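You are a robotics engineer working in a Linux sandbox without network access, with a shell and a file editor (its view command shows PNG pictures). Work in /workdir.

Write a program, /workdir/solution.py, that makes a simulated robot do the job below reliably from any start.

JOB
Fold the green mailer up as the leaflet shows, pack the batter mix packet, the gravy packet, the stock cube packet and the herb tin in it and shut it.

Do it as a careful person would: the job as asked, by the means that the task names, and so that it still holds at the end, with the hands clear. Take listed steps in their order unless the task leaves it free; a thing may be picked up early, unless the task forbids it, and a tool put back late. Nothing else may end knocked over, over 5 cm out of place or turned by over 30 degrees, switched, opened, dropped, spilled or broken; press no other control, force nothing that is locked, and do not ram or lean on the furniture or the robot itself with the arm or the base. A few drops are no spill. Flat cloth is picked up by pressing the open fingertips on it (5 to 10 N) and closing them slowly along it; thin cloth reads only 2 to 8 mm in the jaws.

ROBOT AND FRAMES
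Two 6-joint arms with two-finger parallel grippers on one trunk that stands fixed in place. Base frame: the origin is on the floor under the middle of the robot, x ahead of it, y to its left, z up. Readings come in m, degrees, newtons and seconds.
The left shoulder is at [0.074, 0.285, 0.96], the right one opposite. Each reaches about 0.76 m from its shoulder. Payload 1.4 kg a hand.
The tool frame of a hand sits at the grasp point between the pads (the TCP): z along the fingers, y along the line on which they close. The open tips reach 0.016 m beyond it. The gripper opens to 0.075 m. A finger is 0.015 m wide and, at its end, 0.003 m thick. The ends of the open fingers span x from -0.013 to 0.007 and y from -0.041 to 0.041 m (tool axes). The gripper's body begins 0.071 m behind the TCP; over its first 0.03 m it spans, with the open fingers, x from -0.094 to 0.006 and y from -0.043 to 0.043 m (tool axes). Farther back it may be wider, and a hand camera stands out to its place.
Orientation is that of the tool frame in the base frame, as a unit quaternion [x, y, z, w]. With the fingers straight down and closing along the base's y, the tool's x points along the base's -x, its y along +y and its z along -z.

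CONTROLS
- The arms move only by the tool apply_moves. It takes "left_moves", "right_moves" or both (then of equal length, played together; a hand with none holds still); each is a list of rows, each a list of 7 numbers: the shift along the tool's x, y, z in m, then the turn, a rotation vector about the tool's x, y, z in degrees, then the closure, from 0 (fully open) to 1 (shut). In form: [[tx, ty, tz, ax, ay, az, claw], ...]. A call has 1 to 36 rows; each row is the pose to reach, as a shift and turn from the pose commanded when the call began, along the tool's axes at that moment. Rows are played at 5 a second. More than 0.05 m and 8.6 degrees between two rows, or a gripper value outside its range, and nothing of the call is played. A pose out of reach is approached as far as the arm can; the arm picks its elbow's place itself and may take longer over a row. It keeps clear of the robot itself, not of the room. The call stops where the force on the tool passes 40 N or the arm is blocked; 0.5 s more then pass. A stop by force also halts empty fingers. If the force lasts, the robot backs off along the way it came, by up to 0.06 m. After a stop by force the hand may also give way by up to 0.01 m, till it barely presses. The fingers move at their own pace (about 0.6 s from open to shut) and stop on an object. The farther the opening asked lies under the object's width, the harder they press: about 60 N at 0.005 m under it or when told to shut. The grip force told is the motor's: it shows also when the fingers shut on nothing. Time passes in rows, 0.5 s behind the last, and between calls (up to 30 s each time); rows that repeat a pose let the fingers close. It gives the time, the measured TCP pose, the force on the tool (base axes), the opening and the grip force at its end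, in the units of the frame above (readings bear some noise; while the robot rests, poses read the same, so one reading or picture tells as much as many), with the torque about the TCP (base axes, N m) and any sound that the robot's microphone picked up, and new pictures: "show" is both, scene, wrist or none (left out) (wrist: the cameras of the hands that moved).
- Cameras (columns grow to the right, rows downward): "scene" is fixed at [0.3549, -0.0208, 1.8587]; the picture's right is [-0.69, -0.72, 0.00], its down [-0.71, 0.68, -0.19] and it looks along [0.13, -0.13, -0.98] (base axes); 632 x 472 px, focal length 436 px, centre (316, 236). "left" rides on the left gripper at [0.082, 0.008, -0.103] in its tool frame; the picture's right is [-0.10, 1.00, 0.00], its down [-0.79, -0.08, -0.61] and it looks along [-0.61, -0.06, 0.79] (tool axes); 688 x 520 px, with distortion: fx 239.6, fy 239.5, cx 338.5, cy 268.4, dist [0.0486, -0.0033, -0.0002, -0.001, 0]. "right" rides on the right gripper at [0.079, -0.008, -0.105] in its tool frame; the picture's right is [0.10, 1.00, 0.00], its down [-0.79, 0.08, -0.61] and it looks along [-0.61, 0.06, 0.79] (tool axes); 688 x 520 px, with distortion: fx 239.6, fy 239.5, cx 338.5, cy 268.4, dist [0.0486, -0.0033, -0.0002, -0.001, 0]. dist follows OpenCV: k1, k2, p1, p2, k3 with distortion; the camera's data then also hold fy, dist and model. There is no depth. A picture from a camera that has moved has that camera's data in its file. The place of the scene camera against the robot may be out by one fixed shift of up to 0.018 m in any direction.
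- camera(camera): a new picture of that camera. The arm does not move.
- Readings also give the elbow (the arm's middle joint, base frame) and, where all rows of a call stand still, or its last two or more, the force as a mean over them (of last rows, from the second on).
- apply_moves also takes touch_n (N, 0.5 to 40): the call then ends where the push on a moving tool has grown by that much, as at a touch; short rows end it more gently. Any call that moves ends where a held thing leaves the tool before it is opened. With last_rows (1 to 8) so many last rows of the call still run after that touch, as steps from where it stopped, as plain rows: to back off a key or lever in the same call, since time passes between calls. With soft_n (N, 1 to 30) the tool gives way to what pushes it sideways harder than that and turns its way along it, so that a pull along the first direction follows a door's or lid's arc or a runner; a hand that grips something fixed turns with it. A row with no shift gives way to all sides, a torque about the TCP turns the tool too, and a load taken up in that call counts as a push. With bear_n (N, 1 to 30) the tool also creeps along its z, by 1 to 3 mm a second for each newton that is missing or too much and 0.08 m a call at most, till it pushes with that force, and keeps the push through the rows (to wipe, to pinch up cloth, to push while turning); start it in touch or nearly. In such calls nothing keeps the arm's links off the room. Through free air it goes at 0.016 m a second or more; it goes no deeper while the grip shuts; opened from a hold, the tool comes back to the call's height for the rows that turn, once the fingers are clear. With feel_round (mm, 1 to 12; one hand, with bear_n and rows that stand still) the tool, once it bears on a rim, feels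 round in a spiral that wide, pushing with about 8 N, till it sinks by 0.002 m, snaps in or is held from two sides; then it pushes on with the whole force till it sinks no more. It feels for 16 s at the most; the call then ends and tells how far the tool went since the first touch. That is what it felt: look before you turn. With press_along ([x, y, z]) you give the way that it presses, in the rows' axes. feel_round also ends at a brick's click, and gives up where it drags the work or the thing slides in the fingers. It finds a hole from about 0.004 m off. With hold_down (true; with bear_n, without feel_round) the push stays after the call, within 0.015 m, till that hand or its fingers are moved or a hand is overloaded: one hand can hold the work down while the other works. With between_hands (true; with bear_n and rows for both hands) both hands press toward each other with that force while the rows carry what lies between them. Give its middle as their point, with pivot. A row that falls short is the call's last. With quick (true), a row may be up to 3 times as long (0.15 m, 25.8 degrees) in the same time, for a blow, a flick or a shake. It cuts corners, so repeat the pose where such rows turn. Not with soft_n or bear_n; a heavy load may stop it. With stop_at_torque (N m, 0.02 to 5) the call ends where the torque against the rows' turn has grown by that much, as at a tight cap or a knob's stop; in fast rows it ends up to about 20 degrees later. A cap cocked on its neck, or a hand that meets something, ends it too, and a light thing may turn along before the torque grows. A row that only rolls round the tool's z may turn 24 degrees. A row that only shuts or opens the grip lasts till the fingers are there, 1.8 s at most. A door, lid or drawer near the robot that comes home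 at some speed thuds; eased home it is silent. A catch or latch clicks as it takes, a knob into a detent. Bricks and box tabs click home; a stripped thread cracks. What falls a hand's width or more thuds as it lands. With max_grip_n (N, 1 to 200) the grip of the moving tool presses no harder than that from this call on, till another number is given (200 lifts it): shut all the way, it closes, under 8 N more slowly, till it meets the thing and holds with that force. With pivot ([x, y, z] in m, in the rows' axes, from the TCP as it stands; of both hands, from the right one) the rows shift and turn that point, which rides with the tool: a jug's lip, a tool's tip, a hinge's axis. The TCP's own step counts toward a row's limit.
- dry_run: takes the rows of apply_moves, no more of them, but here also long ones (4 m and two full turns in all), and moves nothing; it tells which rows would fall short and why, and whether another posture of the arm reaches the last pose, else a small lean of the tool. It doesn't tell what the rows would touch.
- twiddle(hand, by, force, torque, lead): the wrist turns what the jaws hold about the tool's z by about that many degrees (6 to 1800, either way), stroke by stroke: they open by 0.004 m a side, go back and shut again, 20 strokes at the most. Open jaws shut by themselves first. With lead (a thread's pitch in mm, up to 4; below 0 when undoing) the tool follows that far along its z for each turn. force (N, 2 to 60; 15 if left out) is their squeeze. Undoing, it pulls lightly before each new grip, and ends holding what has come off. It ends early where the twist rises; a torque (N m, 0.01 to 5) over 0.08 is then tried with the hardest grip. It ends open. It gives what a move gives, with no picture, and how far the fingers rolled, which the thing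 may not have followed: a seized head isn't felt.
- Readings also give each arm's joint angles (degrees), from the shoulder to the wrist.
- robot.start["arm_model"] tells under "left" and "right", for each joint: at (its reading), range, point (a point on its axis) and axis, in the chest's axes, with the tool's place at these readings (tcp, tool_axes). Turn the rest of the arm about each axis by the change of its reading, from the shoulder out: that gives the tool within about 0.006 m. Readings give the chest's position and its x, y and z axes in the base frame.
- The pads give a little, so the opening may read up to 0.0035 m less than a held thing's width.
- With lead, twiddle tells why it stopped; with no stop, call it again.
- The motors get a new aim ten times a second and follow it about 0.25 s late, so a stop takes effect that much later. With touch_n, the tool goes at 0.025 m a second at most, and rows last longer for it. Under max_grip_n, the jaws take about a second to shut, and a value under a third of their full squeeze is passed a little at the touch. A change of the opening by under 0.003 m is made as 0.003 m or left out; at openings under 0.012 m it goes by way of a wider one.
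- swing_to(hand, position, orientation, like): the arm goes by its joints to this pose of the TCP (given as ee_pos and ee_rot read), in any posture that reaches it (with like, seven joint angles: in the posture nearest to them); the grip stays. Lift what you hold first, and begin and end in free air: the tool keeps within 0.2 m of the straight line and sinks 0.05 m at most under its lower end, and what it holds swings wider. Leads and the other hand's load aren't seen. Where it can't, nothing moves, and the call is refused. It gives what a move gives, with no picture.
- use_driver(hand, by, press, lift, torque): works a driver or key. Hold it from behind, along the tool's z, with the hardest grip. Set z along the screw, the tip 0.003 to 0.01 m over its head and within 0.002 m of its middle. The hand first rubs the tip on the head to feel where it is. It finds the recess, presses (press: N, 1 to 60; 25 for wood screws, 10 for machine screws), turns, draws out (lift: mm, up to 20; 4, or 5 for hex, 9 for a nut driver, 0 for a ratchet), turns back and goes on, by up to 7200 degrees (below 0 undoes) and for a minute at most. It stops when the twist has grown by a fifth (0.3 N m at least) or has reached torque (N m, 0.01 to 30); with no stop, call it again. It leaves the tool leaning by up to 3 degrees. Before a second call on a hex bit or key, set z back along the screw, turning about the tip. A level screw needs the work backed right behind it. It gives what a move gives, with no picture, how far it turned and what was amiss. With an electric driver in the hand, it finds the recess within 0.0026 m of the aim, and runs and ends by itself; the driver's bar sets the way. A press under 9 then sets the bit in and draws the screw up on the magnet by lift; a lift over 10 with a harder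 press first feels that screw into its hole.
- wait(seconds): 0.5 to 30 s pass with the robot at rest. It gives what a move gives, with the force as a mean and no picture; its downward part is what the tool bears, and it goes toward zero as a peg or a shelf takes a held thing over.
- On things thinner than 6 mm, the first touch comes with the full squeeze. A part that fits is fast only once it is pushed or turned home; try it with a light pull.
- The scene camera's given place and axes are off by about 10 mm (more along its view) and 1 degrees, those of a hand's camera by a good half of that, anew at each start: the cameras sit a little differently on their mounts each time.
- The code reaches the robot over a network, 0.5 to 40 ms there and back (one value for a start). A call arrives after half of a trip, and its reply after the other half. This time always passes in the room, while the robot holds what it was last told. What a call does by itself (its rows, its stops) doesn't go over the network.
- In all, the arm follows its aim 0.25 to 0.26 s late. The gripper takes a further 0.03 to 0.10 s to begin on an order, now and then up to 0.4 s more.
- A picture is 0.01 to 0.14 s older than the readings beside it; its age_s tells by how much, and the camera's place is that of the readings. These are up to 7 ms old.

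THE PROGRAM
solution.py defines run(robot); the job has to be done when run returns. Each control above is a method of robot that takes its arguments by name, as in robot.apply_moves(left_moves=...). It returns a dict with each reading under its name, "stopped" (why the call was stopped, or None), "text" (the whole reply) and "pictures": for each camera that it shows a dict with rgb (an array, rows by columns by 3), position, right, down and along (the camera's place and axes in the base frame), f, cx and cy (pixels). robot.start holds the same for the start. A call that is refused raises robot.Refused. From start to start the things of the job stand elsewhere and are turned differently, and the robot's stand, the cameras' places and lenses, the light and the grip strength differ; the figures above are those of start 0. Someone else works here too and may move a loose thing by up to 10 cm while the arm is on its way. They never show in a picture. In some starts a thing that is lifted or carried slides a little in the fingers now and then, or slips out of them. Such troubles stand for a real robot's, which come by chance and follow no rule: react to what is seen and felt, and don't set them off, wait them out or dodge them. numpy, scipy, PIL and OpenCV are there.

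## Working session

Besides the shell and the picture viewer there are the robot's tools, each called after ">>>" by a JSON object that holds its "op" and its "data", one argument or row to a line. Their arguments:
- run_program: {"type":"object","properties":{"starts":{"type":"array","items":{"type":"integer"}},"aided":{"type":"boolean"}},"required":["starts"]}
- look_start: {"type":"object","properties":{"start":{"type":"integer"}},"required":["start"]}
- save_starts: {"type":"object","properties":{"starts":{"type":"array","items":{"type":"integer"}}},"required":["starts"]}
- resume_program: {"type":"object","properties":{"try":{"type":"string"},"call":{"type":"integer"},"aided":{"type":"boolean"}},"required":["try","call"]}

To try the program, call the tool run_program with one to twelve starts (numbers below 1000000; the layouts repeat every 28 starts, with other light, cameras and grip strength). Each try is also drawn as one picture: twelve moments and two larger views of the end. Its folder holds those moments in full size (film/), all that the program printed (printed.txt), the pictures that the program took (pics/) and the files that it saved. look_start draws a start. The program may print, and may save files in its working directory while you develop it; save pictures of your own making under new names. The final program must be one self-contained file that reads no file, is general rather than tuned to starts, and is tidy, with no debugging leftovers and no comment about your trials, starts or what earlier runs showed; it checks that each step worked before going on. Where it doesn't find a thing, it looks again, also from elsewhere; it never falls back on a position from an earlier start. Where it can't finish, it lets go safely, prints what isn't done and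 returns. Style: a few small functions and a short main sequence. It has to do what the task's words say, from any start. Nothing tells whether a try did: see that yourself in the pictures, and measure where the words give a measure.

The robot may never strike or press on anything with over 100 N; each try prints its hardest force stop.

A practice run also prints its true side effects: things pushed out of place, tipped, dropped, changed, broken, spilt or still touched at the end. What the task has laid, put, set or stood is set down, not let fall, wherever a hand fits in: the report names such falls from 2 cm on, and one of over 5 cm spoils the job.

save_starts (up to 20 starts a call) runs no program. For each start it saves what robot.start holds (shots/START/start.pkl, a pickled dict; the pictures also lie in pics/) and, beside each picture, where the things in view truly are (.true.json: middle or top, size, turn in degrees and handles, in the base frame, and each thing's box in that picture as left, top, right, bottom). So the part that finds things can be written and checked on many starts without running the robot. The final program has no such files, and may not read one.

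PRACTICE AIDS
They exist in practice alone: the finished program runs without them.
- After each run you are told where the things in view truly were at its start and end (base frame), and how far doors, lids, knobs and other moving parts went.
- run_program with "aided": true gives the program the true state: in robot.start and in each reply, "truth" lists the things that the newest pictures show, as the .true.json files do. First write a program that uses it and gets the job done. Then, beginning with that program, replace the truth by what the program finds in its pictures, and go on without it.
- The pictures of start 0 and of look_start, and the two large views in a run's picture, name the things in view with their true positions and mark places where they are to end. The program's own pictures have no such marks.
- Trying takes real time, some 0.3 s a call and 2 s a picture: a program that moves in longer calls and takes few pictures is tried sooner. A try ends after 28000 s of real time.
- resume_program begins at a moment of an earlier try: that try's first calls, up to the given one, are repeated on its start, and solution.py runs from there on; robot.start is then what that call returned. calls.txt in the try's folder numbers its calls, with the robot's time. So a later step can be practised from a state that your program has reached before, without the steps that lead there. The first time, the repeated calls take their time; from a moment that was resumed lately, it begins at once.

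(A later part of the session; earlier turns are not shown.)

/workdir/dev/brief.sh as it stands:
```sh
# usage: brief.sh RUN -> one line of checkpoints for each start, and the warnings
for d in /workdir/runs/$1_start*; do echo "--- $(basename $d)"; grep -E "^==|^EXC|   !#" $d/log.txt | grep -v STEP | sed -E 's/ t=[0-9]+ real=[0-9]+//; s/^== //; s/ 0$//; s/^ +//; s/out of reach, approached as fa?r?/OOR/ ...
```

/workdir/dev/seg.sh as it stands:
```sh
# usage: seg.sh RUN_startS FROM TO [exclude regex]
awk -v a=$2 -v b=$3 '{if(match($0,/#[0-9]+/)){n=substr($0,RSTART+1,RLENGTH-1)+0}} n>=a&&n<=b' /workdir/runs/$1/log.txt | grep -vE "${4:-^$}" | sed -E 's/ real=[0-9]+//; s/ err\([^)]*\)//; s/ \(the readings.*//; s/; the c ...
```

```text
truly, parts that move: green mailer right front ear turns from 90 (shut) to 0 (open) degrees: -0 at the start, -28.6 to 157.9 on the way, 89.6 at the end; green mailer front wall turns from 90 (shut) to 0 (open) degrees: 0 at the start, 0 to 147.3 on the way, 89.2 at the end; green mailer right outer wall turns from 90 (shut) to 0 (open) degrees: 0 at the start, 0 to 90.4 on the way, 89.6 at the end; green mailer right wall top turns from 90 (shut) to 0 (open) degrees: 0 at the start, -1.3 to 99.4 on the way, 92.9 at the end; green mailer right inner wall turns from 90 (shut) to 0 (open) degrees: 0 at the start, -1.1 to 111 on the way, 86.5 at the end; green mailer left front ear turns from 90 (shut) to 0 (open) degrees: -0 at the start, -28.6 to 155 on the way, 89.6 at the end; green mailer right back ear turns from 90 (shut) to 0 (open) degrees: 0 at the start, -27.9 to 156.3 on the way, 90.1 at the end; green mailer back wall turns from 90 (shut) to 0 (open) degrees: -0 at the start, -0.1 to 148.2 on the way, 91.2 at the end
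== #940 END t=1278 real=2695

start 87: the program ran to its end; ended at 1390 s after 994 calls; force stops 0; side effects: none; picture: runs/131_start87/film.png
truly, at the start (base frame, m): green mailer middle [0.414, 0.246, 0.741], turned -85.0 degrees; batter mix packet middle [0.499, -0.105, 0.755], turned -40.0 degrees; green mailer inside top [0.418, 0.246, 0.743], turned -85.0 degrees; gravy packet middle [0.448, -0.158, 0.754], turned -46.0 degrees; stock cube packet middle [0.397, -0.212, 0.753], turned -41.0 degrees; herb tin middle [0.347, -0.266, 0.754], turned -47.0 degrees; green mailer front wall middle [0.315, 0.237, 0.741], turned to 0.0 degrees (shut 90.0, open 0.0); green mailer right front ear middle [0.328, 0.103, 0.741], turned to -0.0 degrees (shut 90.0, open 0.0); green mailer right outer wall middle [0.426, 0.106, 0.741], turned to 0.0 degrees (shut 90.0, open 0.0); green mailer right wall top middle [0.43, 0.07, 0.741], turned to 0.0 degrees (shut 90.0, open 0.0); green mailer right inner wall middle [0.433, 0.035, 0.741], turned to 0.0 degrees (shut 90.0, open 0.0); green mailer back wall middle [0.512, 0.255, 0.741], turned to -0.0 degrees (shut 90.0, open 0.0); pot stand frame middle [0.505, -0.565, 0.749], turned -90.0 degrees; green mailer left front ear middle [0.304, 0.371, 0.741], turned to -0.0 degrees (shut 90.0, open 0.0); green mailer right back ear middle [0.523, 0.12, 0.741], turned to 0.0 degrees (shut 90.0, open 0.0); green mailer left outer wall middle [0.401, 0.386, 0.741], turned to 0.0 degrees (shut 90.0, open 0.0)
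truly, at the end (base frame, m): green mailer left wall top middle [0.389, 0.293, 0.807], turned to 80.9 degrees (shut 90.0, open 0.0); green mailer left outer wall middle [0.389, 0.296, 0.774], turned to 89.6 degrees (shut 90.0, open 0.0); green mailer left lid wing middle [0.389, 0.285, 0.78], turned to 89.1 degrees (shut 90.0, open 0.0); green mailer left inner wall middle [0.389, 0.289, 0.776], turned to 98.4 degrees (shut 90.0, open 0.0); green mailer right wall top middle [0.389, 0.083, 0.807], turned to 82.1 degrees (shut 90.0, open 0.0); green mailer right outer wall middle [0.389, 0.079, 0.774], turned to 89.6 degrees (shut 90.0, open 0.0); green mailer right inner wall middle [0.389, 0.086, 0.775], turned to 97.2 degrees (shut 90.0, open 0.0); green mailer right lid wing middle [0.389, 0.09, 0.78], turned to 89.1 degrees (shut 90.0, open 0.0); green mailer lid middle [0.389, 0.188, 0.804], turned to 90.8 degrees (shut 90.0, open 0.0); small steel tray middle [0.425, -0.183, 0.746], turned -44.0 degrees; green mailer tuck flap middle [0.325, 0.188, 0.773], turned to 88.8 degrees (shut 90.0, open 0.0); green mailer front wall middle [0.322, 0.188, 0.774], turned to 89.2 degrees (shut 90.0, open 0.0); green mailer back wall middle [0.455, 0.188, 0.774], turned to 91.2 degrees (shut 90.0, open 0.0)
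truly, parts that move: green mailer front wall turns from 90 (shut) to 0 (open) degrees: 0 at the start, 0 to 155.7 on the way, 89.2 at the end; green mailer right front ear turns from 90 (shut) to 0 (open) degrees: -0 at the start, -55.7 to 156.8 on the way, 89.6 at the end; green mailer right outer wall turns from 90 (shut) to 0 (open) degrees: 0 at the start, 0 to 90.4 on the way, 89.6 at the end; green mailer right wall top turns from 90 (shut) to 0 (open) degrees: 0 at the start, 0 to 99.6 on the way, 82.1 at the end; green mailer right inner wall turns from 90 (shut) to 0 (open) degrees: 0 at the start, 0 to 101.4 on the way, 97.2 at the end; green mailer back wall turns from 90 (shut) to 0 (open) degrees: -0 at the start, -0 to 156.9 on the way, 91.2 at the end; green mailer left front ear turns from 90 (shut) to 0 (open) degrees: -0 at the start, -60.7 to 160.6 on the way, 89.6 at the end; green mailer right back ear turns from 90 (shut) to 0 (open) degrees: 0 at the start, -58.7 to 154.8 on the way, 89.6 at the end
Stopped in pack_item: the stock cube packet didn't get to its place
== #994 END t=1389 real=2784

start 90: the program ran to its end; ended at 694 s after 554 calls; force stops 1, the hardest at 40 N; side effects: none; picture: runs/131_start90/film.png
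truly, at the start (base frame, m): green mailer middle [0.395, 0.168, 0.741], turned -118.0 degrees; batter mix packet middle [0.295, -0.181, 0.755], turned 42.0 degrees; green mailer inside top [0.399, 0.167, 0.743], turned -118.0 degrees; gravy packet middle [0.341, -0.239, 0.754], turned 37.0 degrees; stock cube packet middle [0.388, -0.296, 0.753], turned 41.0 degrees; herb tin middle [0.434, -0.354, 0.754], turned 36.0 degrees; green mailer right front ear middle [0.246, 0.095, 0.741], turned to -0.0 degrees (shut 90.0, open 0.0); green mailer right outer wall middle [0.329, 0.044, 0.741], turned to 0.0 degrees (shut 90.0, open 0.0); green mailer right wall top middle [0.313, 0.012, 0.741], turned to 0.0 degrees (shut 90.0, open 0.0); green mailer right inner wall middle [0.296, -0.019, 0.741], turned to 0.0 degrees (shut 90.0, open 0.0); green mailer right back ear middle [0.419, 0.003, 0.741], turned to 0.0 degrees (shut 90.0, open 0.0); green mailer front wall middle [0.308, 0.214, 0.741], turned to 0.0 degrees (shut 90.0, open 0.0); small steel tray middle [0.363, -0.265, 0.746], turned 39.0 degrees; green mailer back wall middle [0.483, 0.122, 0.741], turned to -0.0 degrees (shut 90.0, open 0.0); green mailer right lid wing middle [0.513, -0.031, 0.741], turned to 0.0 degrees (shut 90.0, open 0.0); green mailer left front ear middle [0.372, 0.333, 0.741], turned to -0.0 degrees (shut 90.0, open 0.0)
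truly, at the end (base frame, m): green mailer middle [0.392, 0.17, 0.741], turned -91.0 degrees; batter mix packet middle [0.295, -0.181, 0.755], turned 42.0 degrees; green mailer inside top [0.396, 0.17, 0.743], turned -91.0 degrees; gravy packet middle [0.341, -0.239, 0.754], turned 37.0 degrees; stock cube packet middle [0.388, -0.296, 0.753], turned 41.0 degrees; herb tin middle [0.434, -0.354, 0.754], turned 36.0 degrees; green mailer right lid wing middle [0.461, 0.047, 0.873], turned to 0.8 degrees (shut 90.0, open 0.0); green mailer tuck flap middle [0.468, 0.168, 0.965], turned to -0.6 degrees (shut 90.0, open 0.0); green mailer lid middle [0.464, 0.168, 0.871], turned to -0.3 degrees (shut 90.0, open 0.0); green mailer right wall top middle [0.39, 0.065, 0.808], turned to 69.4 degrees (shut 90.0, open 0.0); green mailer right inner wall middle [0.39, 0.069, 0.777], turned to 108.9 degrees (shut 90.0, open 0.0); green mailer right outer wall middle [0.39, 0.061, 0.774], turned to 89.9 degrees (shut 90.0, open 0.0); green mailer right back ear middle [0.428, 0.064, 0.774], turned to 89.6 degrees (shut 90.0, open 0.0); green mailer back wall middle [0.46, 0.168, 0.774], turned to 88.0 degrees (shut 90.0, open 0.0); green mailer front wall middle [0.326, 0.171, 0.774], turned to 89.9 degrees (shut 90.0, open 0.0); small steel tray middle [0.363, -0.265, 0.746], turned 39.0 degrees
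truly, parts that move: green mailer right front ear turns from 90 (shut) to 0 (open) degrees: -0 at the start, -48.9 to 160.2 on the way, 89.6 at the end; green mailer right outer wall turns from 90 (shut) to 0 (open) degrees: 0 at the start, 0 to 90.4 on the way, 89.9 at the end; green mailer right wall top turns from 90 (shut) to 0 (open) degrees: 0 at the start, -0.9 to 91.2 on the way, 69.4 at the end; green mailer right inner wall turns from 90 (shut) to 0 (open) degrees: 0 at the start, -0.8 to 111.3 on the way, 108.9 at the end; green mailer right back ear turns from 90 (shut) to 0 (open) degrees: 0 at the start, -46.3 to 158.1 on the way, 89.6 at the end; green mailer front wall turns from 90 (shut) to 0 (open) degrees: 0 at the start, 0 to 152.4 on the way, 89.9 at the end; green mailer back wall turns from 90 (shut) to 0 (open) degrees: -0 at the start, -0 to 153.3 on the way, 88 at the end; green mailer right lid wing turns from 90 (shut) to 0 (open) degrees: 0 at the start, 0 to 0.8 on the way, 0.8 at the end
Stopped in fold_side: out of reach, approached as far as the arm can: row 1 (row 1: the arm would meet the other arm; short by 0.019 m and 1.0 degrees)
Stopped in fold_side: out of reach, approached as far as the arm can: row 1 (row 1: the arm would meet the other arm; short by 0.014 m and 2.0 degrees)
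Stopped in fold_side: out of reach, approached as far as the arm can: row 1 (row 1: the arm would meet the other arm; short by 0.017 m and 4.0 degrees)
EXC Unfinished("the mailer isn't to be seen") [('fold_side_walls', 1559), ('repeat', 2038), ('repeat', 991), ('look_it_over', 1015)]

start 91: the program ran to its end; ended at 1355 s after 993 calls; force stops 0; side effects: none; picture: runs/131_start91/film.png
truly, at the start (base frame, m): green mailer middle [0.451, 0.272, 0.741], turned -142.0 degrees; batter mix packet middle [0.659, -0.172, 0.755], turned -89.0 degrees; green mailer inside top [0.453, 0.269, 0.743], turned -142.0 degrees; gravy packet middle [0.585, -0.17, 0.754], turned -94.0 degrees; stock cube packet middle [0.511, -0.167, 0.753], turned -90.0 degrees; herb tin middle [0.437, -0.164, 0.754], turned -95.0 degrees; green mailer right outer wall middle [0.339, 0.185, 0.741], turned to 0.0 degrees (shut 90.0, open 0.0); green mailer right wall top middle [0.311, 0.163, 0.741], turned to 0.0 degrees (shut 90.0, open 0.0); green mailer right back ear middle [0.404, 0.112, 0.741], turned to 0.0 degrees (shut 90.0, open 0.0); green mailer right inner wall middle [0.283, 0.141, 0.741], turned to 0.0 degrees (shut 90.0, open 0.0); green mailer right front ear middle [0.284, 0.266, 0.741], turned to -0.0 degrees (shut 90.0, open 0.0); green mailer back wall middle [0.512, 0.194, 0.741], turned to -0.0 degrees (shut 90.0, open 0.0); green mailer right lid wing middle [0.477, 0.042, 0.741], turned to 0.0 degrees (shut 90.0, open 0.0); green mailer front wall middle [0.39, 0.35, 0.741], turned to 0.0 degrees (shut 90.0, open 0.0); green mailer lid middle [0.572, 0.117, 0.741], turned to 0.0 degrees (shut 90.0, open 0.0); green mailer left outer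 wall middle [0.562, 0.359, 0.741], turned to 0.0 degrees (shut 90.0, open 0.0)
truly, at the end (base frame, m): green mailer left wall top middle [0.379, 0.286, 0.807], turned to 81.2 degrees (shut 90.0, open 0.0); green mailer left outer wall middle [0.379, 0.289, 0.774], turned to 89.6 degrees (shut 90.0, open 0.0); green mailer left lid wing middle [0.379, 0.278, 0.78], turned to 89.1 degrees (shut 90.0, open 0.0); green mailer left inner wall middle [0.379, 0.282, 0.776], turned to 98.1 degrees (shut 90.0, open 0.0); green mailer right wall top middle [0.377, 0.075, 0.806], turned to 94.1 degrees (shut 90.0, open 0.0); green mailer right outer wall middle [0.377, 0.072, 0.774], turned to 89.6 degrees (shut 90.0, open 0.0); green mailer right lid wing middle [0.376, 0.084, 0.78], turned to 91.2 degrees (shut 90.0, open 0.0); green mailer right inner wall middle [0.377, 0.079, 0.774], turned to 85.3 degrees (shut 90.0, open 0.0); green mailer lid middle [0.378, 0.181, 0.804], turned to 90.8 degrees (shut 90.0, open 0.0); green mailer tuck flap middle [0.314, 0.181, 0.773], turned to 88.8 degrees (shut 90.0, open 0.0); green mailer front wall middle [0.311, 0.182, 0.774], turned to 89.2 degrees (shut 90.0, open 0.0); green mailer back wall middle [0.444, 0.18, 0.774], turned to 91.2 degrees (shut 90.0, open 0.0); small steel tray middle [0.55, -0.169, 0.746], turned -92.0 degrees
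truly, parts that move: green mailer right outer wall turns from 90 (shut) to 0 (open) degrees: 0 at the start, 0 to 90.4 on the way, 89.6 at the end; green mailer right wall top turns from 90 (shut) to 0 (open) degrees: 0 at the start, -1.2 to 99.1 on the way, 94.1 at the end; green mailer right back ear turns from 90 (shut) to 0 (open) degrees: 0 at the start, -31 to 157.6 on the way, 90 at the end; green mailer right inner wall turns from 90 (shut) to 0 (open) degrees: 0 at the start, -1 to 105.5 on the way, 85.3 at the end; green mailer right front ear turns from 90 (shut) to 0 (open) degrees: -0 at the start, -51.6 to 158.3 on the way, 89.6 at the end; green mailer back wall turns from 90 (shut) to 0 (open) degrees: -0 at the start, -0 to 149 on the way, 91.2 at the end; green mailer right lid wing turns from 90 (shut) to 0 (open) degrees: 0 at the start, 0 to 158.5 on the way, 91.2 at the end; green mailer front wall turns from 90 (shut) to 0 (open) degrees: 0 at the start, 0 to 153.7 on the way, 89.2 at the end
== #993 END t=1354 real=2570

start 92: the program ran to its end; ended at 1159 s after 871 calls; force stops 0; side effects: none; picture: runs/131_start92/film.png
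truly, at the start (base frame, m): green mailer middle [0.302, 0.13, 0.741], turned -79.0 degrees; batter mix packet middle [0.465, -0.249, 0.755], turned 54.0 degrees; green mailer inside top [0.306, 0.131, 0.743], turned -79.0 degrees; gravy packet middle [0.522, -0.295, 0.754], turned 49.0 degrees; stock cube packet middle [0.58, -0.342, 0.753], turned 53.0 degrees; herb tin middle [0.637, -0.388, 0.754], turned 48.0 degrees; green mailer right front ear middle [0.233, -0.021, 0.741], turned to -0.0 degrees (shut 90.0, open 0.0); green mailer right outer wall middle [0.33, -0.008, 0.741], turned to 0.0 degrees (shut 90.0, open 0.0); green mailer front wall middle [0.205, 0.111, 0.741], turned to 0.0 degrees (shut 90.0, open 0.0); green mailer right wall top middle [0.337, -0.043, 0.741], turned to 0.0 degrees (shut 90.0, open 0.0); green mailer right inner wall middle [0.343, -0.078, 0.741], turned to 0.0 degrees (shut 90.0, open 0.0); green mailer right back ear middle [0.424, 0.017, 0.741], turned to 0.0 degrees (shut 90.0, open 0.0); green mailer back wall middle [0.4, 0.15, 0.741], turned to -0.0 degrees (shut 90.0, open 0.0); green mailer left front ear middle [0.18, 0.244, 0.741], turned to -0.0 degrees (shut 90.0, open 0.0); green mailer left outer wall middle [0.275, 0.269, 0.741], turned to 0.0 degrees (shut 90.0, open 0.0); green mailer right lid wing middle [0.52, 0.05, 0.741], turned to 0.0 degrees (shut 90.0, open 0.0)
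truly, at the end (base frame, m): green mailer left wall top middle [0.375, 0.295, 0.807], turned to 81.8 degrees (shut 90.0, open 0.0); green mailer left outer wall middle [0.374, 0.298, 0.774], turned to 89.6 degrees (shut 90.0, open 0.0); green mailer left lid wing middle [0.375, 0.287, 0.78], turned to 89.1 degrees (shut 90.0, open 0.0); green mailer left inner wall middle [0.375, 0.291, 0.775], turned to 97.5 degrees (shut 90.0, open 0.0); green mailer right wall top middle [0.389, 0.085, 0.807], turned to 81.1 degrees (shut 90.0, open 0.0); green mailer right outer wall middle [0.389, 0.082, 0.774], turned to 89.6 degrees (shut 90.0, open 0.0); green mailer right inner wall middle [0.388, 0.089, 0.776], turned to 98.2 degrees (shut 90.0, open 0.0); green mailer right lid wing middle [0.388, 0.093, 0.78], turned to 89.1 degrees (shut 90.0, open 0.0); green mailer lid middle [0.382, 0.19, 0.804], turned to 90.8 degrees (shut 90.0, open 0.0); green mailer tuck flap middle [0.318, 0.186, 0.773], turned to 88.8 degrees (shut 90.0, open 0.0); green mailer front wall middle [0.315, 0.185, 0.774], turned to 89.2 degrees (shut 90.0, open 0.0); green mailer back wall middle [0.447, 0.194, 0.774], turned to 91.2 degrees (shut 90.0, open 0.0); small steel tray middle [0.549, -0.317, 0.746], turned 51.0 degrees
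truly, parts that move: green mailer right front ear turns from 90 (shut) to 0 (open) degrees: -0 at the start, -41.2 to 157.4 on the way, 89.6 at the end; green mailer right outer wall turns from 90 (shut) to 0 (open) degrees: 0 at the start, 0 to 90.4 on the way, 89.6 at the end; green mailer front wall turns from 90 (shut) to 0 (open) degrees: 0 at the start, 0 to 150.4 on the way, 89.2 at the end; green mailer right wall top turns from 90 (shut) to 0 (open) degrees: 0 at the start, -0.2 to 88.8 on the way, 81.1 at the end; green mailer right inner wall turns from 90 (shut) to 0 (open) degrees: 0 at the start, -0.1 to 98.9 on the way, 98.2 at the end; green mailer right back ear turns from 90 (shut) to 0 (open) degrees: 0 at the start, -47.9 to 153.2 on the way, 90 at the end; green mailer back wall turns from 90 (shut) to 0 (open) degrees: -0 at the start, -0.1 to 153.9 on the way, 91.2 at the end; green mailer left front ear turns from 90 (shut) to 0 (open) degrees: -0 at the start, -41.2 to 157.3 on the way, 89.6 at the end
== #871 END t=1158 real=2415

start 93: the program ran to its end; ended at 1249 s after 918 calls; force stops 0; side effects: none; picture: runs/131_start93/film.png
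truly, at the start (base frame, m): green mailer middle [0.304, 0.133, 0.741], turned -74.0 degrees; batter mix packet middle [0.22, -0.234, 0.755], turned 101.0 degrees; green mailer inside top [0.307, 0.134, 0.743], turned -74.0 degrees; gravy packet middle [0.293, -0.224, 0.754], turned 96.0 degrees; stock cube packet middle [0.366, -0.213, 0.753], turned 100.0 degrees; herb tin middle [0.44, -0.202, 0.754], turned 95.0 degrees; small steel tray middle [0.327, -0.219, 0.746], turned 98.0 degrees; green mailer right front ear middle [0.248, -0.024, 0.741], turned to -0.0 degrees (shut 90.0, open 0.0); green mailer front wall middle [0.209, 0.105, 0.741], turned to 0.0 degrees (shut 90.0, open 0.0); green mailer right outer wall middle [0.343, -0.003, 0.741], turned to 0.0 degrees (shut 90.0, open 0.0); green mailer right wall top middle [0.353, -0.037, 0.741], turned to 0.0 degrees (shut 90.0, open 0.0); green mailer right inner wall middle [0.363, -0.071, 0.741], turned to 0.0 degrees (shut 90.0, open 0.0); green mailer right back ear middle [0.435, 0.031, 0.741], turned to 0.0 degrees (shut 90.0, open 0.0); green mailer back wall middle [0.399, 0.161, 0.741], turned to -0.0 degrees (shut 90.0, open 0.0); green mailer left front ear middle [0.172, 0.234, 0.741], turned to -0.0 degrees (shut 90.0, open 0.0); green mailer left outer wall middle [0.264, 0.268, 0.741], turned to 0.0 degrees (shut 90.0, open 0.0)
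truly, at the end (base frame, m): green mailer left wall top middle [0.376, 0.303, 0.807], turned to 81.5 degrees (shut 90.0, open 0.0); green mailer left outer wall middle [0.376, 0.306, 0.774], turned to 89.6 degrees (shut 90.0, open 0.0); green mailer left lid wing middle [0.376, 0.295, 0.78], turned to 89.1 degrees (shut 90.0, open 0.0); green mailer left inner wall middle [0.376, 0.299, 0.775], turned to 97.8 degrees (shut 90.0, open 0.0); green mailer right wall top middle [0.391, 0.093, 0.806], turned to 93.6 degrees (shut 90.0, open 0.0); green mailer right outer wall middle [0.392, 0.09, 0.774], turned to 89.6 degrees (shut 90.0, open 0.0); green mailer right lid wing middle [0.391, 0.101, 0.78], turned to 89.5 degrees (shut 90.0, open 0.0); green mailer right inner wall middle [0.391, 0.097, 0.774], turned to 85.8 degrees (shut 90.0, open 0.0); green mailer lid middle [0.384, 0.198, 0.804], turned to 90.8 degrees (shut 90.0, open 0.0); small steel tray middle [0.327, -0.219, 0.746], turned 98.0 degrees; green mailer tuck flap middle [0.32, 0.193, 0.773], turned to 88.8 degrees (shut 90.0, open 0.0); green mailer front wall middle [0.317, 0.193, 0.774], turned to 89.2 degrees (shut 90.0, open 0.0); green mailer back wall middle [0.449, 0.203, 0.774], turned to 91.2 degrees (shut 90.0, open 0.0)
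truly, parts that move: green mailer right front ear turns from 90 (shut) to 0 (open) degrees: -0 at the start, -60.4 to 159.7 on the way, 89.6 at the end; green mailer front wall turns from 90 (shut) to 0 (open) degrees: 0 at the start, 0 to 156.9 on the way, 89.2 at the end; green mailer right outer wall turns from 90 (shut) to 0 (open) degrees: 0 at the start, 0 to 90.4 on the way, 89.6 at the end; green mailer right wall top turns from 90 (shut) to 0 (open) degrees: 0 at the start, -0.6 to 98 on the way, 93.6 at the end; green mailer right inner wall turns from 90 (shut) to 0 (open) degrees: 0 at the start, -0.4 to 100.6 on the way, 85.8 at the end; green mailer right back ear turns from 90 (shut) to 0 (open) degrees: 0 at the start, -62.4 to 152.1 on the way, 89.6 at the end; green mailer back wall turns from 90 (shut) to 0 (open) degrees: -0 at the start, -0 to 158.2 on the way, 91.2 at the end; green mailer left front ear turns from 90 (shut) to 0 (open) degrees: -0 at the start, -64.6 to 162.6 on the way, 89.6 at the end
Stopped in pack_item: the jaws missed the herb tin
== #918 END t=1248 real=2517

start 95: the program ran to its end; ended at 1280 s after 926 calls; force stops 0; side effects: none; picture: runs/131_start95/film.png
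truly, at the start (base frame, m): green mailer middle [0.302, 0.125, 0.741], turned -92.0 degrees; batter mix packet middle [0.468, -0.428, 0.755], turned -157.0 degrees; green mailer inside top [0.306, 0.125, 0.743], turned -92.0 degrees; gravy packet middle [0.443, -0.359, 0.754], turned -162.0 degrees; stock cube packet middle [0.418, -0.289, 0.753], turned -158.0 degrees; herb tin middle [0.393, -0.219, 0.754], turned -163.0 degrees; green mailer right outer wall middle [0.297, -0.016, 0.741], turned to 0.0 degrees (shut 90.0, open 0.0); green mailer right wall top middle [0.296, -0.052, 0.741], turned to 0.0 degrees (shut 90.0, open 0.0); green mailer right front ear middle [0.2, -0.007, 0.741], turned to -0.0 degrees (shut 90.0, open 0.0); green mailer right inner wall middle [0.295, -0.087, 0.741], turned to 0.0 degrees (shut 90.0, open 0.0); green mailer right back ear middle [0.395, -0.013, 0.741], turned to 0.0 degrees (shut 90.0, open 0.0); green mailer front wall middle [0.203, 0.128, 0.741], turned to 0.0 degrees (shut 90.0, open 0.0); green mailer back wall middle [0.401, 0.122, 0.741], turned to -0.0 degrees (shut 90.0, open 0.0); green mailer right lid wing middle [0.496, -0.003, 0.741], turned to 0.0 degrees (shut 90.0, open 0.0); green mailer lid middle [0.498, 0.119, 0.741], turned to 0.0 degrees (shut 90.0, open 0.0); green mailer left outer wall middle [0.306, 0.266, 0.741], turned to 0.0 degrees (shut 90.0, open 0.0)
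truly, at the end (base frame, m): green mailer left wall top middle [0.402, 0.287, 0.807], turned to 82.3 degrees (shut 90.0, open 0.0); green mailer left lid wing middle [0.402, 0.279, 0.78], turned to 89.1 degrees (shut 90.0, open 0.0); green mailer left outer wall middle [0.402, 0.291, 0.774], turned to 89.6 degrees (shut 90.0, open 0.0); green mailer left inner wall middle [0.402, 0.283, 0.775], turned to 97.0 degrees (shut 90.0, open 0.0); green mailer right wall top middle [0.401, 0.077, 0.807], turned to 81.6 degrees (shut 90.0, open 0.0); green mailer right outer wall middle [0.401, 0.074, 0.774], turned to 89.6 degrees (shut 90.0, open 0.0); green mailer right inner wall middle [0.401, 0.081, 0.775], turned to 97.7 degrees (shut 90.0, open 0.0); green mailer right lid wing middle [0.401, 0.085, 0.78], turned to 89.1 degrees (shut 90.0, open 0.0); green mailer lid middle [0.402, 0.182, 0.804], turned to 90.8 degrees (shut 90.0, open 0.0); green mailer tuck flap middle [0.338, 0.182, 0.773], turned to 88.8 degrees (shut 90.0, open 0.0); green mailer front wall middle [0.334, 0.182, 0.774], turned to 89.2 degrees (shut 90.0, open 0.0); green mailer back wall middle [0.467, 0.182, 0.774], turned to 91.2 degrees (shut 90.0, open 0.0); small steel tray middle [0.431, -0.327, 0.746], turned -160.0 degrees
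truly, parts that move: green mailer right outer wall turns from 90 (shut) to 0 (open) degrees: 0 at the start, 0 to 90.4 on the way, 89.6 at the end; green mailer right wall top turns from 90 (shut) to 0 (open) degrees: 0 at the start, -0.2 to 99.5 on the way, 81.6 at the end; green mailer right front ear turns from 90 (shut) to 0 (open) degrees: -0 at the start, -38.7 to 158 on the way, 89.6 at the end; green mailer right inner wall turns from 90 (shut) to 0 (open) degrees: 0 at the start, -0.1 to 110.7 on the way, 97.7 at the end; green mailer right back ear turns from 90 (shut) to 0 (open) degrees: 0 at the start, -28.1 to 154.9 on the way, 90 at the end; green mailer front wall turns from 90 (shut) to 0 (open) degrees: 0 at the start, 0 to 149.8 on the way, 89.2 at the end; green mailer back wall turns from 90 (shut) to 0 (open) degrees: -0 at the start, -0 to 148.3 on the way, 91.2 at the end; green mailer right lid wing turns from 90 (shut) to 0 (open) degrees: 0 at the start, 0 to 152.4 on the way, 89.1 at the end
== #926 END t=1279 real=2656
```

```bash
cd /workdir; bash dev/brief.sh 131 48 | sed -E 's/!#[0-9]+ heard a click[^|]*\|/c|/g; s/stopped stopped at row [0-9]+ of [0-9]+/stop/g; s/#[0-9]+ //g' | cut -c1-900
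```

```text
--- 131_start60
slide_blank|slide_blank 1|raise_front|lift_front_edge|lift_lid|pinch_up_wing|raise_back|fold_flaps R|fold_flaps L|fold_side R|crease_side R|set_back R|!heard click, click|carry_mailer|fold_side L|flatten_wing L|crease_side L|!heard click, click|pack_item gravy|carry_mailer|pack_item stock|pack_item batte|pack_item herb |carry_mailer|fold_flaps R|fold_flaps L|swing_lid_shut|crease_tuck|END|
--- 131_start69
slide_blank|raise_front|lift_front_edge|lift_lid|pinch_up_wing|raise_back|fold_flaps R|fold_flaps R 1|fold_flaps L|fold_side R|fold_flaps R|crease_side R|set_back R|!heard click, click|carry_mailer|fold_side L|fold_flaps L|flatten_wing L|crease_side L|!heard click, click|pack_item gravy|carry_mailer|pack_item batte|pack_item stock|pack_item herb |carry_mailer|fold_flaps R|fold_flaps L|swing_lid_shut|crease_tuck|!stopped stopped in row 8 (left hand): the|END|
--- 131_start77
slide_blank|raise_front|lift_front_edge|lift_lid|pinch_up_wing|!GAP 6|raise_back|fold_flaps R|fold_flaps R 1|fold_flaps L|!GAP 7|!GAP 7|fold_side R|fold_flaps R|crease_side R|set_back R|!heard click, click|fold_side L|fold_flaps L|!GAP 5|!GAP 5|!GAP 5|flatten_wing L|crease_side L|!heard click, click|pack_item gravy|carry_mailer|pack_item stock|pack_item batte|pack_item herb |pack_item stock|carry_mailer|fold_flaps R|fold_flaps L|swing_lid_shut|crease_tuck|!stopped stopped in row 8 (left hand): the|END|
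--- 131_start79
slide_blank|slide_blank 1|raise_front|lift_front_edge|lift_lid|pinch_up_wing|raise_back|fold_flaps R|fold_flaps L|fold_side R|crease_side R|set_back R|fold_side R 1|crease_side R|set_back R|!stopped stopped in row 2 (right hand): the|!stopped stopped in row 3 (right hand): the|fold_side R 2|fold_flaps R|crease_side R|crease_side R 1|set_back R|set_back R 1|set_back R 2|set_back R 3|set_back R 4|
--- 131_start82
slide_blank|raise_front|lift_front_edge|lift_lid|pinch_up_wing|raise_back|fold_flaps R|fold_flaps L|fold_side R|crease_side R|set_back R|!heard click, click|fold_side L|flatten_wing L|crease_side L|!heard click, click|pack_item gravy|carry_mailer|pack_item stock|pack_item batte|pack_item herb |carry_mailer|fold_flaps R|fold_flaps L|swing_lid_shut|crease_tuck|!stopped stopped in row 8 (left hand): the |END|
--- 131_start84
slide_blank|raise_front|lift_front_edge|lift_lid|pinch_up_wing|pinch_up_wing 1|raise_back|fold_flaps R|fold_flaps L|fold_side R|crease_side R|set_back R|fold_side R 1|crease_side R|set_back R|!heard click, click|fold_side L|flatten_wing L|crease_side L|!heard click, click|pack_item gravy|carry_mailer|pack_item stock|pack_item batte|pack_item herb |carry_mailer|fold_flaps R|fold_flaps L|swing_lid_shut|crease_tuck|END|
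--- 131_start87
slide_blank|raise_front|lift_front_edge|lift_lid|pinch_up_wing|raise_back|fold_flaps R|fold_flaps L|fold_side R|crease_side R|set_back R|!heard click, click|fold_side L|flatten_wing L|crease_side L|!heard click, click|pack_item gravy|carry_mailer|pack_item stock|carry_mailer|!stopped stopped in row 5 (right hand): the|pack_item stock 1|pack_item batte|carry_mailer|carry_mailer|pack_item herb |carry_mailer|carry_mailer|fold_flaps R|fold_flaps L|swing_lid_shut|crease_tuck|!stopped stopped in row 8 (left hand): the |END|
--- 131_start90
slide_blank|slide_blank 1|raise_front|lift_front_edge|lift_lid|pinch_up_wing|raise_back|fold_flaps R|fold_flaps L|fold_side R|crease_side R|set_back R|fold_side R 1|!GAP 1|!GAP 8|!L hand OOR row 1 (row 1: the arm would mee|!GAP 6|!L hand OOR row 1 (row 1: the arm would mee|!GAP 6|!L hand OOR row 1 (row 1: the arm would mee|!GAP 6|!L hand OOR row 1 (row 1: the arm would mee|!GAP 6|!GAP 6|!GAP 5|!GAP -2|!GAP -3|fold_side R 2|!GAP 3|!GAP|!GAP -2|!GAP -4|!GAP -3|!GAP -4|!L hand OOR row 5 (row 5: the arm would mee|!GAP -3|!GAP -3|!L hand OOR row 1 (row 1: the arm would mee|!GAP -4|!GAP -4|!L hand OOR row 1 (row 1: the arm would mee|!GAP -4|!GAP -4|!L hand OOR row 1 (row 1: the arm would mee|!GAP -4|!GAP -4|!GAP -4|!GAP -3|!GAP 1|!GAP 2|fold_side R 3|!L hand OOR row 3 (row 3: the arm would mee|!GAP 6|!L hand OOR row 1 (row 1: the arm would mee|!GAP 4|!L hand OOR row 1 (row 1: the arm would mee
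--- 131_start91
slide_blank|slide_blank 1|raise_front|lift_front_edge|lift_lid|pinch_up_wing|raise_back|fold_flaps R|fold_flaps L|fold_side R|crease_side R|set_back R|!heard click, click|fold_side L|flatten_wing L|crease_side L|!heard click, click|pack_item gravy|carry_mailer|pack_item stock|carry_mailer|pack_item herb |carry_mailer|pack_item batte|carry_mailer|carry_mailer|carry_mailer|fold_flaps R|fold_flaps L|swing_lid_shut|crease_tuck|!stopped stopped in row 6 (left hand): the |END|
--- 131_start92
slide_blank|raise_front|lift_front_edge|lift_lid|pinch_up_wing|raise_back|fold_flaps R|fold_flaps L|fold_side R|crease_side R|set_back R|!heard click, click|fold_side L|flatten_wing L|crease_side L|!heard click, click|pack_item gravy|carry_mailer|pack_item stock|pack_item batte|pack_item herb |carry_mailer|fold_flaps R|fold_flaps L|swing_lid_shut|crease_tuck|!stopped stopped in row 8 (left hand): the |END|
--- 131_start93
slide_blank|raise_front|lift_front_edge|lift_lid|pinch_up_wing|!GAP 4|!GAP 4|!GAP 2|raise_back|fold_flaps R|fold_flaps L|fold_side R|crease_side R|set_back R|!heard click, click|fold_side L|flatten_wing L|crease_side L|!heard click, click|pack_item gravy|carry_mailer|pack_item stock|pack_item batte|pack_item herb |pack_item herb  1|carry_mailer|fold_flaps R|fold_flaps L|swing_lid_shut|crease_tuck|!stopped stopped in row 8 (left hand): the |END|
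--- 131_start95
slide_blank|slide_blank 1|raise_front|lift_front_edge|lift_lid|pinch_up_wing|raise_back|fold_flaps R|fold_flaps L|fold_side R|crease_side R|set_back R|!heard click, click|fold_side L|flatten_wing L|crease_side L|!heard click, click|pack_item gravy|carry_mailer|pack_item stock|pack_item batte|pack_item herb |carry_mailer|fold_flaps R|fold_flaps L|swing_lid_shut|crease_tuck|carry_mailer|!stopped stopped in row 8 (left hand): the |END|
```

```bash
cd /workdir; grep -n "^==" runs/131_start79/log.txt | sed -E 's/ t=.*//' | tail -15 | tr '\n' ' '; echo; bash dev/seg.sh 131_start79 365 560 'travel|withdraw|bear|press_on|grip_front'
```

```text
146:== #345 fold_side right 0 147:== #345 crease_side right 0 160:== #372 set_back right 0 179:== #419 fold_side right 1 180:== #419 crease_side right 0 189:== #440 set_back right 0 210:== #483 fold_side right 2 211:== #483 fold_flaps right 0 225:== #517 crease_side right 0 238:== #544 crease_side right 1 247:== #565 set_back right 0 253:== #578 set_back right 1 259:== #588 set_back right 2 265:== #600 set_back right 3 272:== #611 set_back right 4 
#368 crease_side r(133 -7 110) e(0 2 2) F(3 -1 -1) g30 RO=80 
#369 crease_side r(250 -28 127) e(0 2 -3) F(-1 1 -1) g0 RO=39 RT=1 RI=1 
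#372 LOOK sr 0.86 at(389 179 -88) RO~38/39
== #372 set_back right 0 t=509
#374 LOOK r 0.95 d(0 -1 3)
#377 set_back r(121 122 119) e(0 2 0) F(1 -5 0) g0 
#381 set_back r(122 86 128) e(0 1 0) F(-1 3 0) g0 
#382 set_back r(201 101 142) e(0 4 -1) F(-1 3 0) g0 B=89 
#385 LOOK sr 0.75 at(389 180 -88) B~89/89
#387 LOOK r 0.95 d(0 0 2)
#388 roll_side r(254 -39 50) e(1 -4 0) F(0 0 1) g0 
#397 roll_side r(136 -14 103) e(3 -4 -4) F(0 -2 0) g30 RO=82 RT=4 
#405 roll_side r(102 -9 31) e(-1 3 2) F(0 0 2) g46 RO=89 RT=98 RI=53 
#406 squeeze_side r(93 -7 32) e(-10 3 4) F(2 -2 1) g32 RBe=90 
#407 grip r(97 -7 32) e(-6 3 4) F(4 -1 4) g22 RFe=90 RT=92 RI=70
#408 squeeze_side r(104 -9 33) e(1 1 3) F(7 -2 2) g11 RT=71 RI=109 
#409 grip r(103 -10 31) e(0 0 1) F(2 -2 0) g18
#411 squeeze_side r(103 -12 32) e(0 -2 -4) F(-2 1 0) g18 
#412 grip r(104 -11 32) e(1 -1 -4) F(-2 1 0) g9 RT=69 RI=111
#413 fold_side r(104 -11 32) e(1 -1 2) F(-2 2 1) g9 
#419 LOOK sr 0.69 at(390 179 -89) RO~53/52
== #419 fold_side right 1 t=570
== #419 crease_side right 0 t=570
#421 LOOK r 0.89 d(0 -2 1)
#423 crease_side r(262 -35 8) e(0 0 -2) F(0 -1 1) g0 
#426 tip_up l(-45 -45 81) e(-1 -4 -1) F(0 -3 0) g2 M+(2 6 -1 t17) F=92 B=82 
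#428 crease_side r(220 -34 9) e(-1 1 1) F(0 -1 1) g0 M+(0 0 0 t17) 
#429 crease_side r(217 -32 27) e(-3 3 2) F(0 1 -2) g0 l(-46 -70 42) e(-3 -8 0) F(-3 1 12) g2 M+(-1 -7 0 t0) 
#436 crease_side r(133 -6 108) e(0 3 1) F(1 0 0) g30 
#437 crease_side r(250 -29 128) e(0 1 -2) F(-1 -1 0) g0 
#440 LOOK sr 0.79 at(388 181 -89) RO~45/51
== #440 set_back right 0 t=598
#442 LOOK r 0.80 d(-1 -1 1)
#444 set_back r(121 108 123) e(0 -1 -1) F(2 -3 0) g0 
#447 set_back r(121 88 130) e(-1 2 2) F(-1 4 -1) g0 
#448 set_back r(201 101 140) e(0 3 -2) F(-1 3 0) g0 B=88 
#451 LOOK sr 0.62 at(387 184 -89) B~88/88
#453 LOOK r 0.81 d(-1 -1 1)
#454 roll_side r(209 -31 93) e(1 -3 -2) F(0 -1 1) g75 
#460 roll_side r(121 -10 56) e(2 -4 -8) F(1 -1 1) g75 
   !#465 stopped stopped in row 2 (right hand): the held thing left the tool
#467 roll_side r(93 -8 47) e(-10 3 18) F(2 -2 9) g48 RBe=102 RO=84 RT=28 RI=99 
#468 squeeze_side r(94 -9 41) e(-9 1 13) F(5 -1 5) g43 RBe=89 RW=8 RI=109 
#469 grip r(97 -8 41) e(-6 2 13) F(3 -2 5) g30 RW=22 RO=89 RT=7 RI=138
   !#470 stopped stopped in row 3 (right hand): the held thing left the tool
#471 squeeze_side r(109 -15 27) e(6 -5 -3) F(9 -3 0) g10 M+(2 1 1 t2) LO=2 RFe=90 RW=8 RT=64 RI=115 
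#472 grip r(108 -14 27) e(5 -4 -3) F(3 -2 0) g18 RT=62 RI=113
#474 squeeze_side r(106 -14 31) e(3 -4 -5) F(-2 1 0) g18 F=90 RT=60 RI=110 
#475 grip r(108 -13 32) e(5 -3 -4) F(0 1 0) g9 M+(-2 0 0 t0) RT=62 RI=118
#476 fold_side r(109 -13 31) e(6 -3 1) F(-2 1 1) g10 
#483 LOOK sr 0.63 at(389 178 -89) RO~51/52
== #483 fold_side right 2 t=656
== #483 fold_flaps right 0 t=656
#488 LOOK l 0.74 d(2 2 1)
#492 grip l(-80 -63 40) e(0 3 -2) F(1 -1 2) g2 M+(-1 5 0 t0) LFe=36
#495 LOOK r 0.77 d(1 -4 0)
#497 fold_flap r(158 -30 36) e(9 2 11) F(8 -4 9) g0 RO=45 RT=54 RI=66 
#505 fold_flap r(153 -24 6) e(85 20 -20) F(23 4 7) g0 M+(-20 2 3 t0) LFe=46 LO=0 RFe=96 RBe=95 RO=11 RT=109 RI=46 
#507 fold_flap r(155 -21 14) e(42 3 -13) F(6 3 1) g0 RFe=108 RBe=103 RO=19 RT=93 RI=65 
#508 fold_flap r(146 -26 92) e(5 -3 -7) F(0 0 -1) g0 M+(32 -2 -2 t6) F=88 LO=5 RFe=126 RBe=108 RO=31 RT=64 RI=76 
#517 LOOK slr 0.81 at(393 176 -87) B~72/88 LFe~59/60 RFe~103/99 RO~34/27
== #517 crease_side right 0 t=699
#519 LOOK l 0.76 d(0 1 0)
#522 grip l(-44 -66 41) e(1 2 -1) F(1 0 2) g2 M+(0 4 -1 t0)
#525 LOOK r 0.85 d(2 -4 1)
#527 crease_side r(262 -35 10) e(0 0 0) F(0 -1 0) g0 
#530 tip_up l(-44 -49 84) e(-1 1 0) F(1 -1 0) g2 M+(-1 2 0 t20) RFe=96 RI=72 
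#532 crease_side r(220 -33 11) e(-2 2 3) F(0 -1 0) g0 M+(0 0 0 t20) 
#533 crease_side r(217 -30 30) e(-3 5 5) F(0 1 -1) g0 l(-45 -81 40) e(-2 -9 -2) F(0 1 14) g2 M+(-2 -15 1 t0) F=90 RBe=92 RT=62 
#540 crease_side r(134 -7 107) e(1 3 -1) F(-1 0 -1) g30 
#541 crease_side r(251 -28 128) e(1 2 -2) F(0 0 -1) g0 
#544 LOOK sr 0.83 at(385 178 -87) RBe~100/92 RO~25/26
== #544 crease_side right 1 t=740
#546 LOOK r 0.84 d(0 -1 1)
#548 crease_side r(262 -35 9) e(0 0 -1) F(0 0 1) g0 
#551 tip_up l(-45 -43 84) e(-2 -6 -1) F(1 -1 0) g2 M+(1 7 -1 t20) RFe=93 
#555 crease_side r(176 -34 8) e(0 1 0) F(1 -2 2) g0 M+(0 -1 0 t20) 
#556 crease_side r(174 -32 19) e(-1 3 1) F(0 0 -1) g0 l(-45 -70 40) e(-2 -10 -1) F(-2 1 12) g2 M+(-1 -6 1 t0) 
```

```bash
cd /workdir; bash dev/seg.sh 131_start90 395 500 'withdraw|grip_front' | cut -c1-140; echo; bash dev/seg.sh 131_start60 880 915 'travel|withdraw|bear|press_on'
```

```text
#396 roll_side r(97 -6 32) e(-6 6 3) F(0 0 0) g48 RFe=89 RBe=89 RO=87 RT=77 RI=64 
#397 squeeze_side r(95 -7 33) e(-8 3 5) F(1 0 1) g31 RT=91 RI=61 
#398 grip r(99 -7 33) e(-4 3 5) F(3 -1 3) g21 RO=90 RI=73
#399 squeeze_side r(105 -9 33) e(2 1 3) F(5 -1 1) g11 RT=70 RI=110 
#400 grip r(105 -8 34) e(2 2 4) F(0 0 0) g18
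#402 squeeze_side r(103 -11 33) e(0 -1 -3) F(-3 1 -1) g18 
#403 grip r(106 -11 33) e(3 -1 -3) F(-1 1 0) g9 F=90
#404 fold_side r(105 -11 32) e(2 -1 2) F(-1 1 1) g9 
#410 LOOK sr 0.75 at(377 184 -89) RO~89/90
== #410 fold_side right 1 t=570
   !#414 GAP 1
#415 LOOK l 0.57 d(-2 1 0)
   !#416 GAP 8
   !#417 left hand out of reach, approached as fa row 1 (row 1: the arm would meet the other arm; short by 0.008 m and 0.0 degrees)
   !#417 GAP 6
   !#418 left hand out of reach, approached as fa row 1 (row 1: the arm would meet the other arm; short by 0.019 m and 1.0 degrees)
   !#418 GAP 6
   !#419 left hand out of reach, approached as fa row 1 (row 1: the arm would meet the other arm; short by 0.018 m and 1.0 degrees)
   !#419 GAP 6
   !#420 left hand out of reach, approached as fa row 1 (row 1: the arm would meet the other arm; short by 0.019 m and 1.0 degrees)
   !#420 GAP 6
#420 bear_down l(101 3 102) e(0 0 0) F(1 0 0) g38 
   !#421 GAP 6
   !#422 GAP 5
   !#423 GAP -2
   !#424 GAP -3
#431 LOOK slr 0.80 at(377 183 -89)
== #431 fold_side right 2 t=598
   !#432 GAP 3
#432 travel<approach l(104 11 165) e(11 11 15) F(0 4 6) g38 IK!7
#433 LOOK l 0.65 d(0 0 0)
   !#434 GAP 0
   !#435 GAP -2
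#435 bear_down l(126 4 109) e(27 4 29) F(-1 -1 20) g38 
   !#436 GAP -4
   !#437 GAP -3
   !#438 GAP -4
#438 bear_down l(88 -10 50) e(-11 -10 -20) F(0 0 -1) g38 M+(5 0 0 t0) 
   !#439 left hand out of reach, approached as fa row 5 (row 5: the arm would meet the other arm; short by 0.014 m and 2.0 degrees)
   !#439 GAP -3
   !#440 GAP -3
   !#441 left hand out of reach, approached as fa row 1 (row 1: the arm would meet the other arm; short by 0.012 m and 2.0 degrees)
   !#441 GAP -4
   !#442 GAP -4
   !#443 left hand out of reach, approached as fa row 1 (row 1: the arm would meet the other arm; short by 0.012 m and 2.0 degrees)
   !#443 GAP -4
   !#444 GAP -4
   !#445 left hand out of reach, approached as fa row 1 (row 1: the arm would meet the other arm; short by 0.014 m and 2.0 degrees)
   !#445 GAP -4
   !#446 GAP -4
#446 bear_down l(88 -12 48) e(0 0 0) F(0 1 4) g38 
   !#447 GAP -4
   !#448 GAP -3
   !#449 GAP 1
   !#450 GAP 2
#456 LOOK slr 0.81 at(378 178 -88)
== #456 fold_side right 3 t=631
#457 travel<approach l(107 18 168) e(10 18 18) F(1 5 7) g38 M+(9 4 -3 t0) 
#458 LOOK l 0.59 d(-5 2 -2)
   !#459 left hand out of reach, approached as fa row 3 (row 3: the arm would meet the other arm; short by 0.011 m and 0.0 degrees)
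   !#459 GAP 6
   !#460 left hand out of reach, approached as fa row 1 (row 1: the arm would meet the other arm; short by 0.007 m and 1.0 degrees)
   !#460 GAP 4
   !#461 left hand out of reach, approached as fa row 1 (row 1: the arm would meet the other arm; short by 0.018 m and 4.0 degrees)
   !#461 GAP 4
   !#462 left hand out of reach, approached as fa row 1 (row 1: the arm would meet the other arm; short by 0.017 m and 4.0 degrees)
   !#462 GAP 4
#462 bear_down l(114 14 134) e(0 0 0) F(-1 1 15) g38 
   !#463 GAP 4
   !#464 GAP 4
   !#465 left hand out of reach, approached as fa row 1 (row 1: the arm would meet the other arm; short by 0.023 m and 1.0 degrees)
   !#465 GAP 4
   !#466 left hand out of reach, approached as fa row 1 (row 1: the arm would meet the other arm; short by 0.037 m and 1.0 degrees)
   !#466 GAP 4
   !#467 left hand out of reach, approached as fa row 1 (row 1: the arm would meet the other arm; short by 0.036 m and 1.0 degrees)
   !#467 GAP 4
   !#468 left hand out of reach, approached as fa row 1 (row 1: the arm would meet the other arm; short by 0.036 m and 1.0 degrees)
   !#468 GAP 4
   !#469 GAP 4
   !#470 stopped stopped in row 4 (left hand): the force on the tool passed its limit at 40 N
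   !#470 GAP 3
   !#471 left hand out of reach, approached as fa row 4 (row 4: the arm would meet the other arm; short by 0.015 m and 4.0 degrees)
   !#471 GAP 4
   !#472 GAP 3
   !#473 left hand out of reach, approached as fa row 2 (row 2: the arm would meet the other arm; short by 0.007 m and 2.0 degrees)
   !#473 GAP -10
   !#474 left hand out of reach, approached as fa row 1 (row 1: the arm would meet the other arm; short by 0.003 m and 4.0 degrees)
   !#474 GAP -9
   !#475 left hand out of reach, approached as fa row 1 (row 1: the arm would meet the other arm; short by 0.003 m and 3.0 degrees)
   !#475 GAP -9
#475 travel<stand_back l(105 6 192) e(0 0 0) F(-1 -3 -2) g65 IK!7
   !#476 GAP 2
   !#477 GAP -9
   !#478 left hand out of reach, approached as fa row 1 (row 1: the arm would meet the other arm; short by 0.024 m and 0.0 degrees)
   !#478 GAP -9
   !#479 left hand out of reach, approached as fa row 1 (row 1: the arm would meet the other arm; short by 0.024 m and 1.0 degrees)
   !#479 GAP -9
   !#480 left hand out of reach, approached as fa row 1 (row 1: the arm would meet the other arm; short by 0.024 m and 1.0 degrees)
   !#480 GAP -9
   !#481 left hand out of reach, approached as fa row 1 (row 1: the arm would meet the other arm; short by 0.024 m and 1.0 degrees)
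   !#481 GAP -9
   !#482 left hand out of reach, approached as fa row 1 (row 1: the arm would meet the other arm; short by 0.01 m and 6.0 degrees)
   !#482 GAP -9
   !#483 left hand out of reach, approached as fa row 1 (row 1: the arm would meet the other arm; short by 0.01 m and 6.0 degrees)
   !#483 GAP -9
   !#484 left hand out of reach, approached as fa row 1 (row 1: the arm would meet the other arm; short by 0.01 m and 6.0 degrees)
   !#484 GAP -9
   !#485 left hand out of reach, approached as fa row 1 (row 1: the arm would meet the other arm; short by 0.01 m and 6.0 degrees)
   !#485 GAP -9
#485 travel<stand_back l(106 6 192) e(0 0 0) F(0 0 1) g75 IK!2
   !#486 GAP 2
   !#487 GAP -9
   !#488 left hand out of reach, approached as fa row 1 (row 1: the arm would meet the other arm; short by 0.022 m and 1.0 degrees)
   !#488 GAP -9
   !#489 left hand out of reach, approached as fa row 1 (row 1: the arm would meet the other arm; short by 0.022 m and 1.0 degrees)
   !#489 GAP -9
   !#490 left hand out of reach, approached as fa row 1 (row 1: the arm would meet the other arm; short by 0.023 m and 1.0 degrees)
   !#490 GAP -9
   !#491 left hand out of reach, approached as fa row 1 (row 1: the arm would meet the other arm; short by 0.022 m and 1.0 degrees)
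   !#491 GAP -9
   !#492 left hand out of reach, approached as fa row 1 (row 1: the arm would meet the other arm; short by 0.01 m and 6.0 degrees)
   !#492 GAP -9
   !#493 left hand out of reach, approached as fa row 1 (row 1: the arm would meet the other arm; short by 0.011 m and 6.0 degrees)
   !#493 GAP -9
   !#494 left hand out of reach, approached as fa row 1 (row 1: the arm would meet the other arm; short by 0.01 m and 6.0 degrees)
   !#494 GAP -9
   !#495 left hand out of reach, approached as fa row 1 (row 1: the arm would meet the other arm; short by 0.01 m and 6.0 degrees)
   !#495 GAP -9
#495 travel<stand_back l(106 6 192) e(0 0 0) F(0 0 0) g75 IK!3
   !#496 GAP 2
   !#497 GAP -9
   !#498 left hand out of reach, approached as fa row 1 (row 1: the arm would meet the other arm; short by 0.023 m and 1.0 degrees)
   !#498 GAP -9
   !#499 left hand out of reach, approached as fa row 1 (row 1: the arm would meet the other arm; short by 0.023 m and 1.0 degrees)
   !#499 GAP -9
   !#500 left hand out of reach, approached as fa row 1 (row 1: the arm would meet the other arm; short by 0.022 m and 1.0 degrees)
   !#500 GAP -9

#880 LOOK slr 0.90 at(389 182 -90) Tk~45/45
#882 LOOK r 0.91 d(0 -1 1)
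#889 hold_right_wall r(104 24 63) e(2 -1 -5) F(1 -1 20) g0 
#891 LOOK l 0.91 d(-2 -1 -3)
#893 swing_lid_shut l(25 85 225) e(0 1 2) F(0 2 1) g64 
#900 swing_lid_shut l(24 80 171) e(-1 9 0) F(-2 -4 3) g64 Lid=-3 Tk=138 
#901 swing_lid_shut l(20 35 147) e(-5 -10 -11) F(1 3 2) g36 B=91 Lid=7 Tk=142 
#902 swing_lid_shut l(18 -39 93) e(-7 -7 -8) F(1 1 2) g36 Lid=65 Tk=120 
#903 swing_lid_shut l(19 -53 76) e(-6 3 -7) F(-1 -1 2) g60 Lid=85 Tk=94 
#904 swing_lid_shut l(17 -67 62) e(-8 -2 -6) F(0 0 8) g75 Lid=91 Tk=89 
#913 LOOK slr 0.84 at(389 182 -90) Lid~87/88 Tk~95/92
== #913 END t=1242
```

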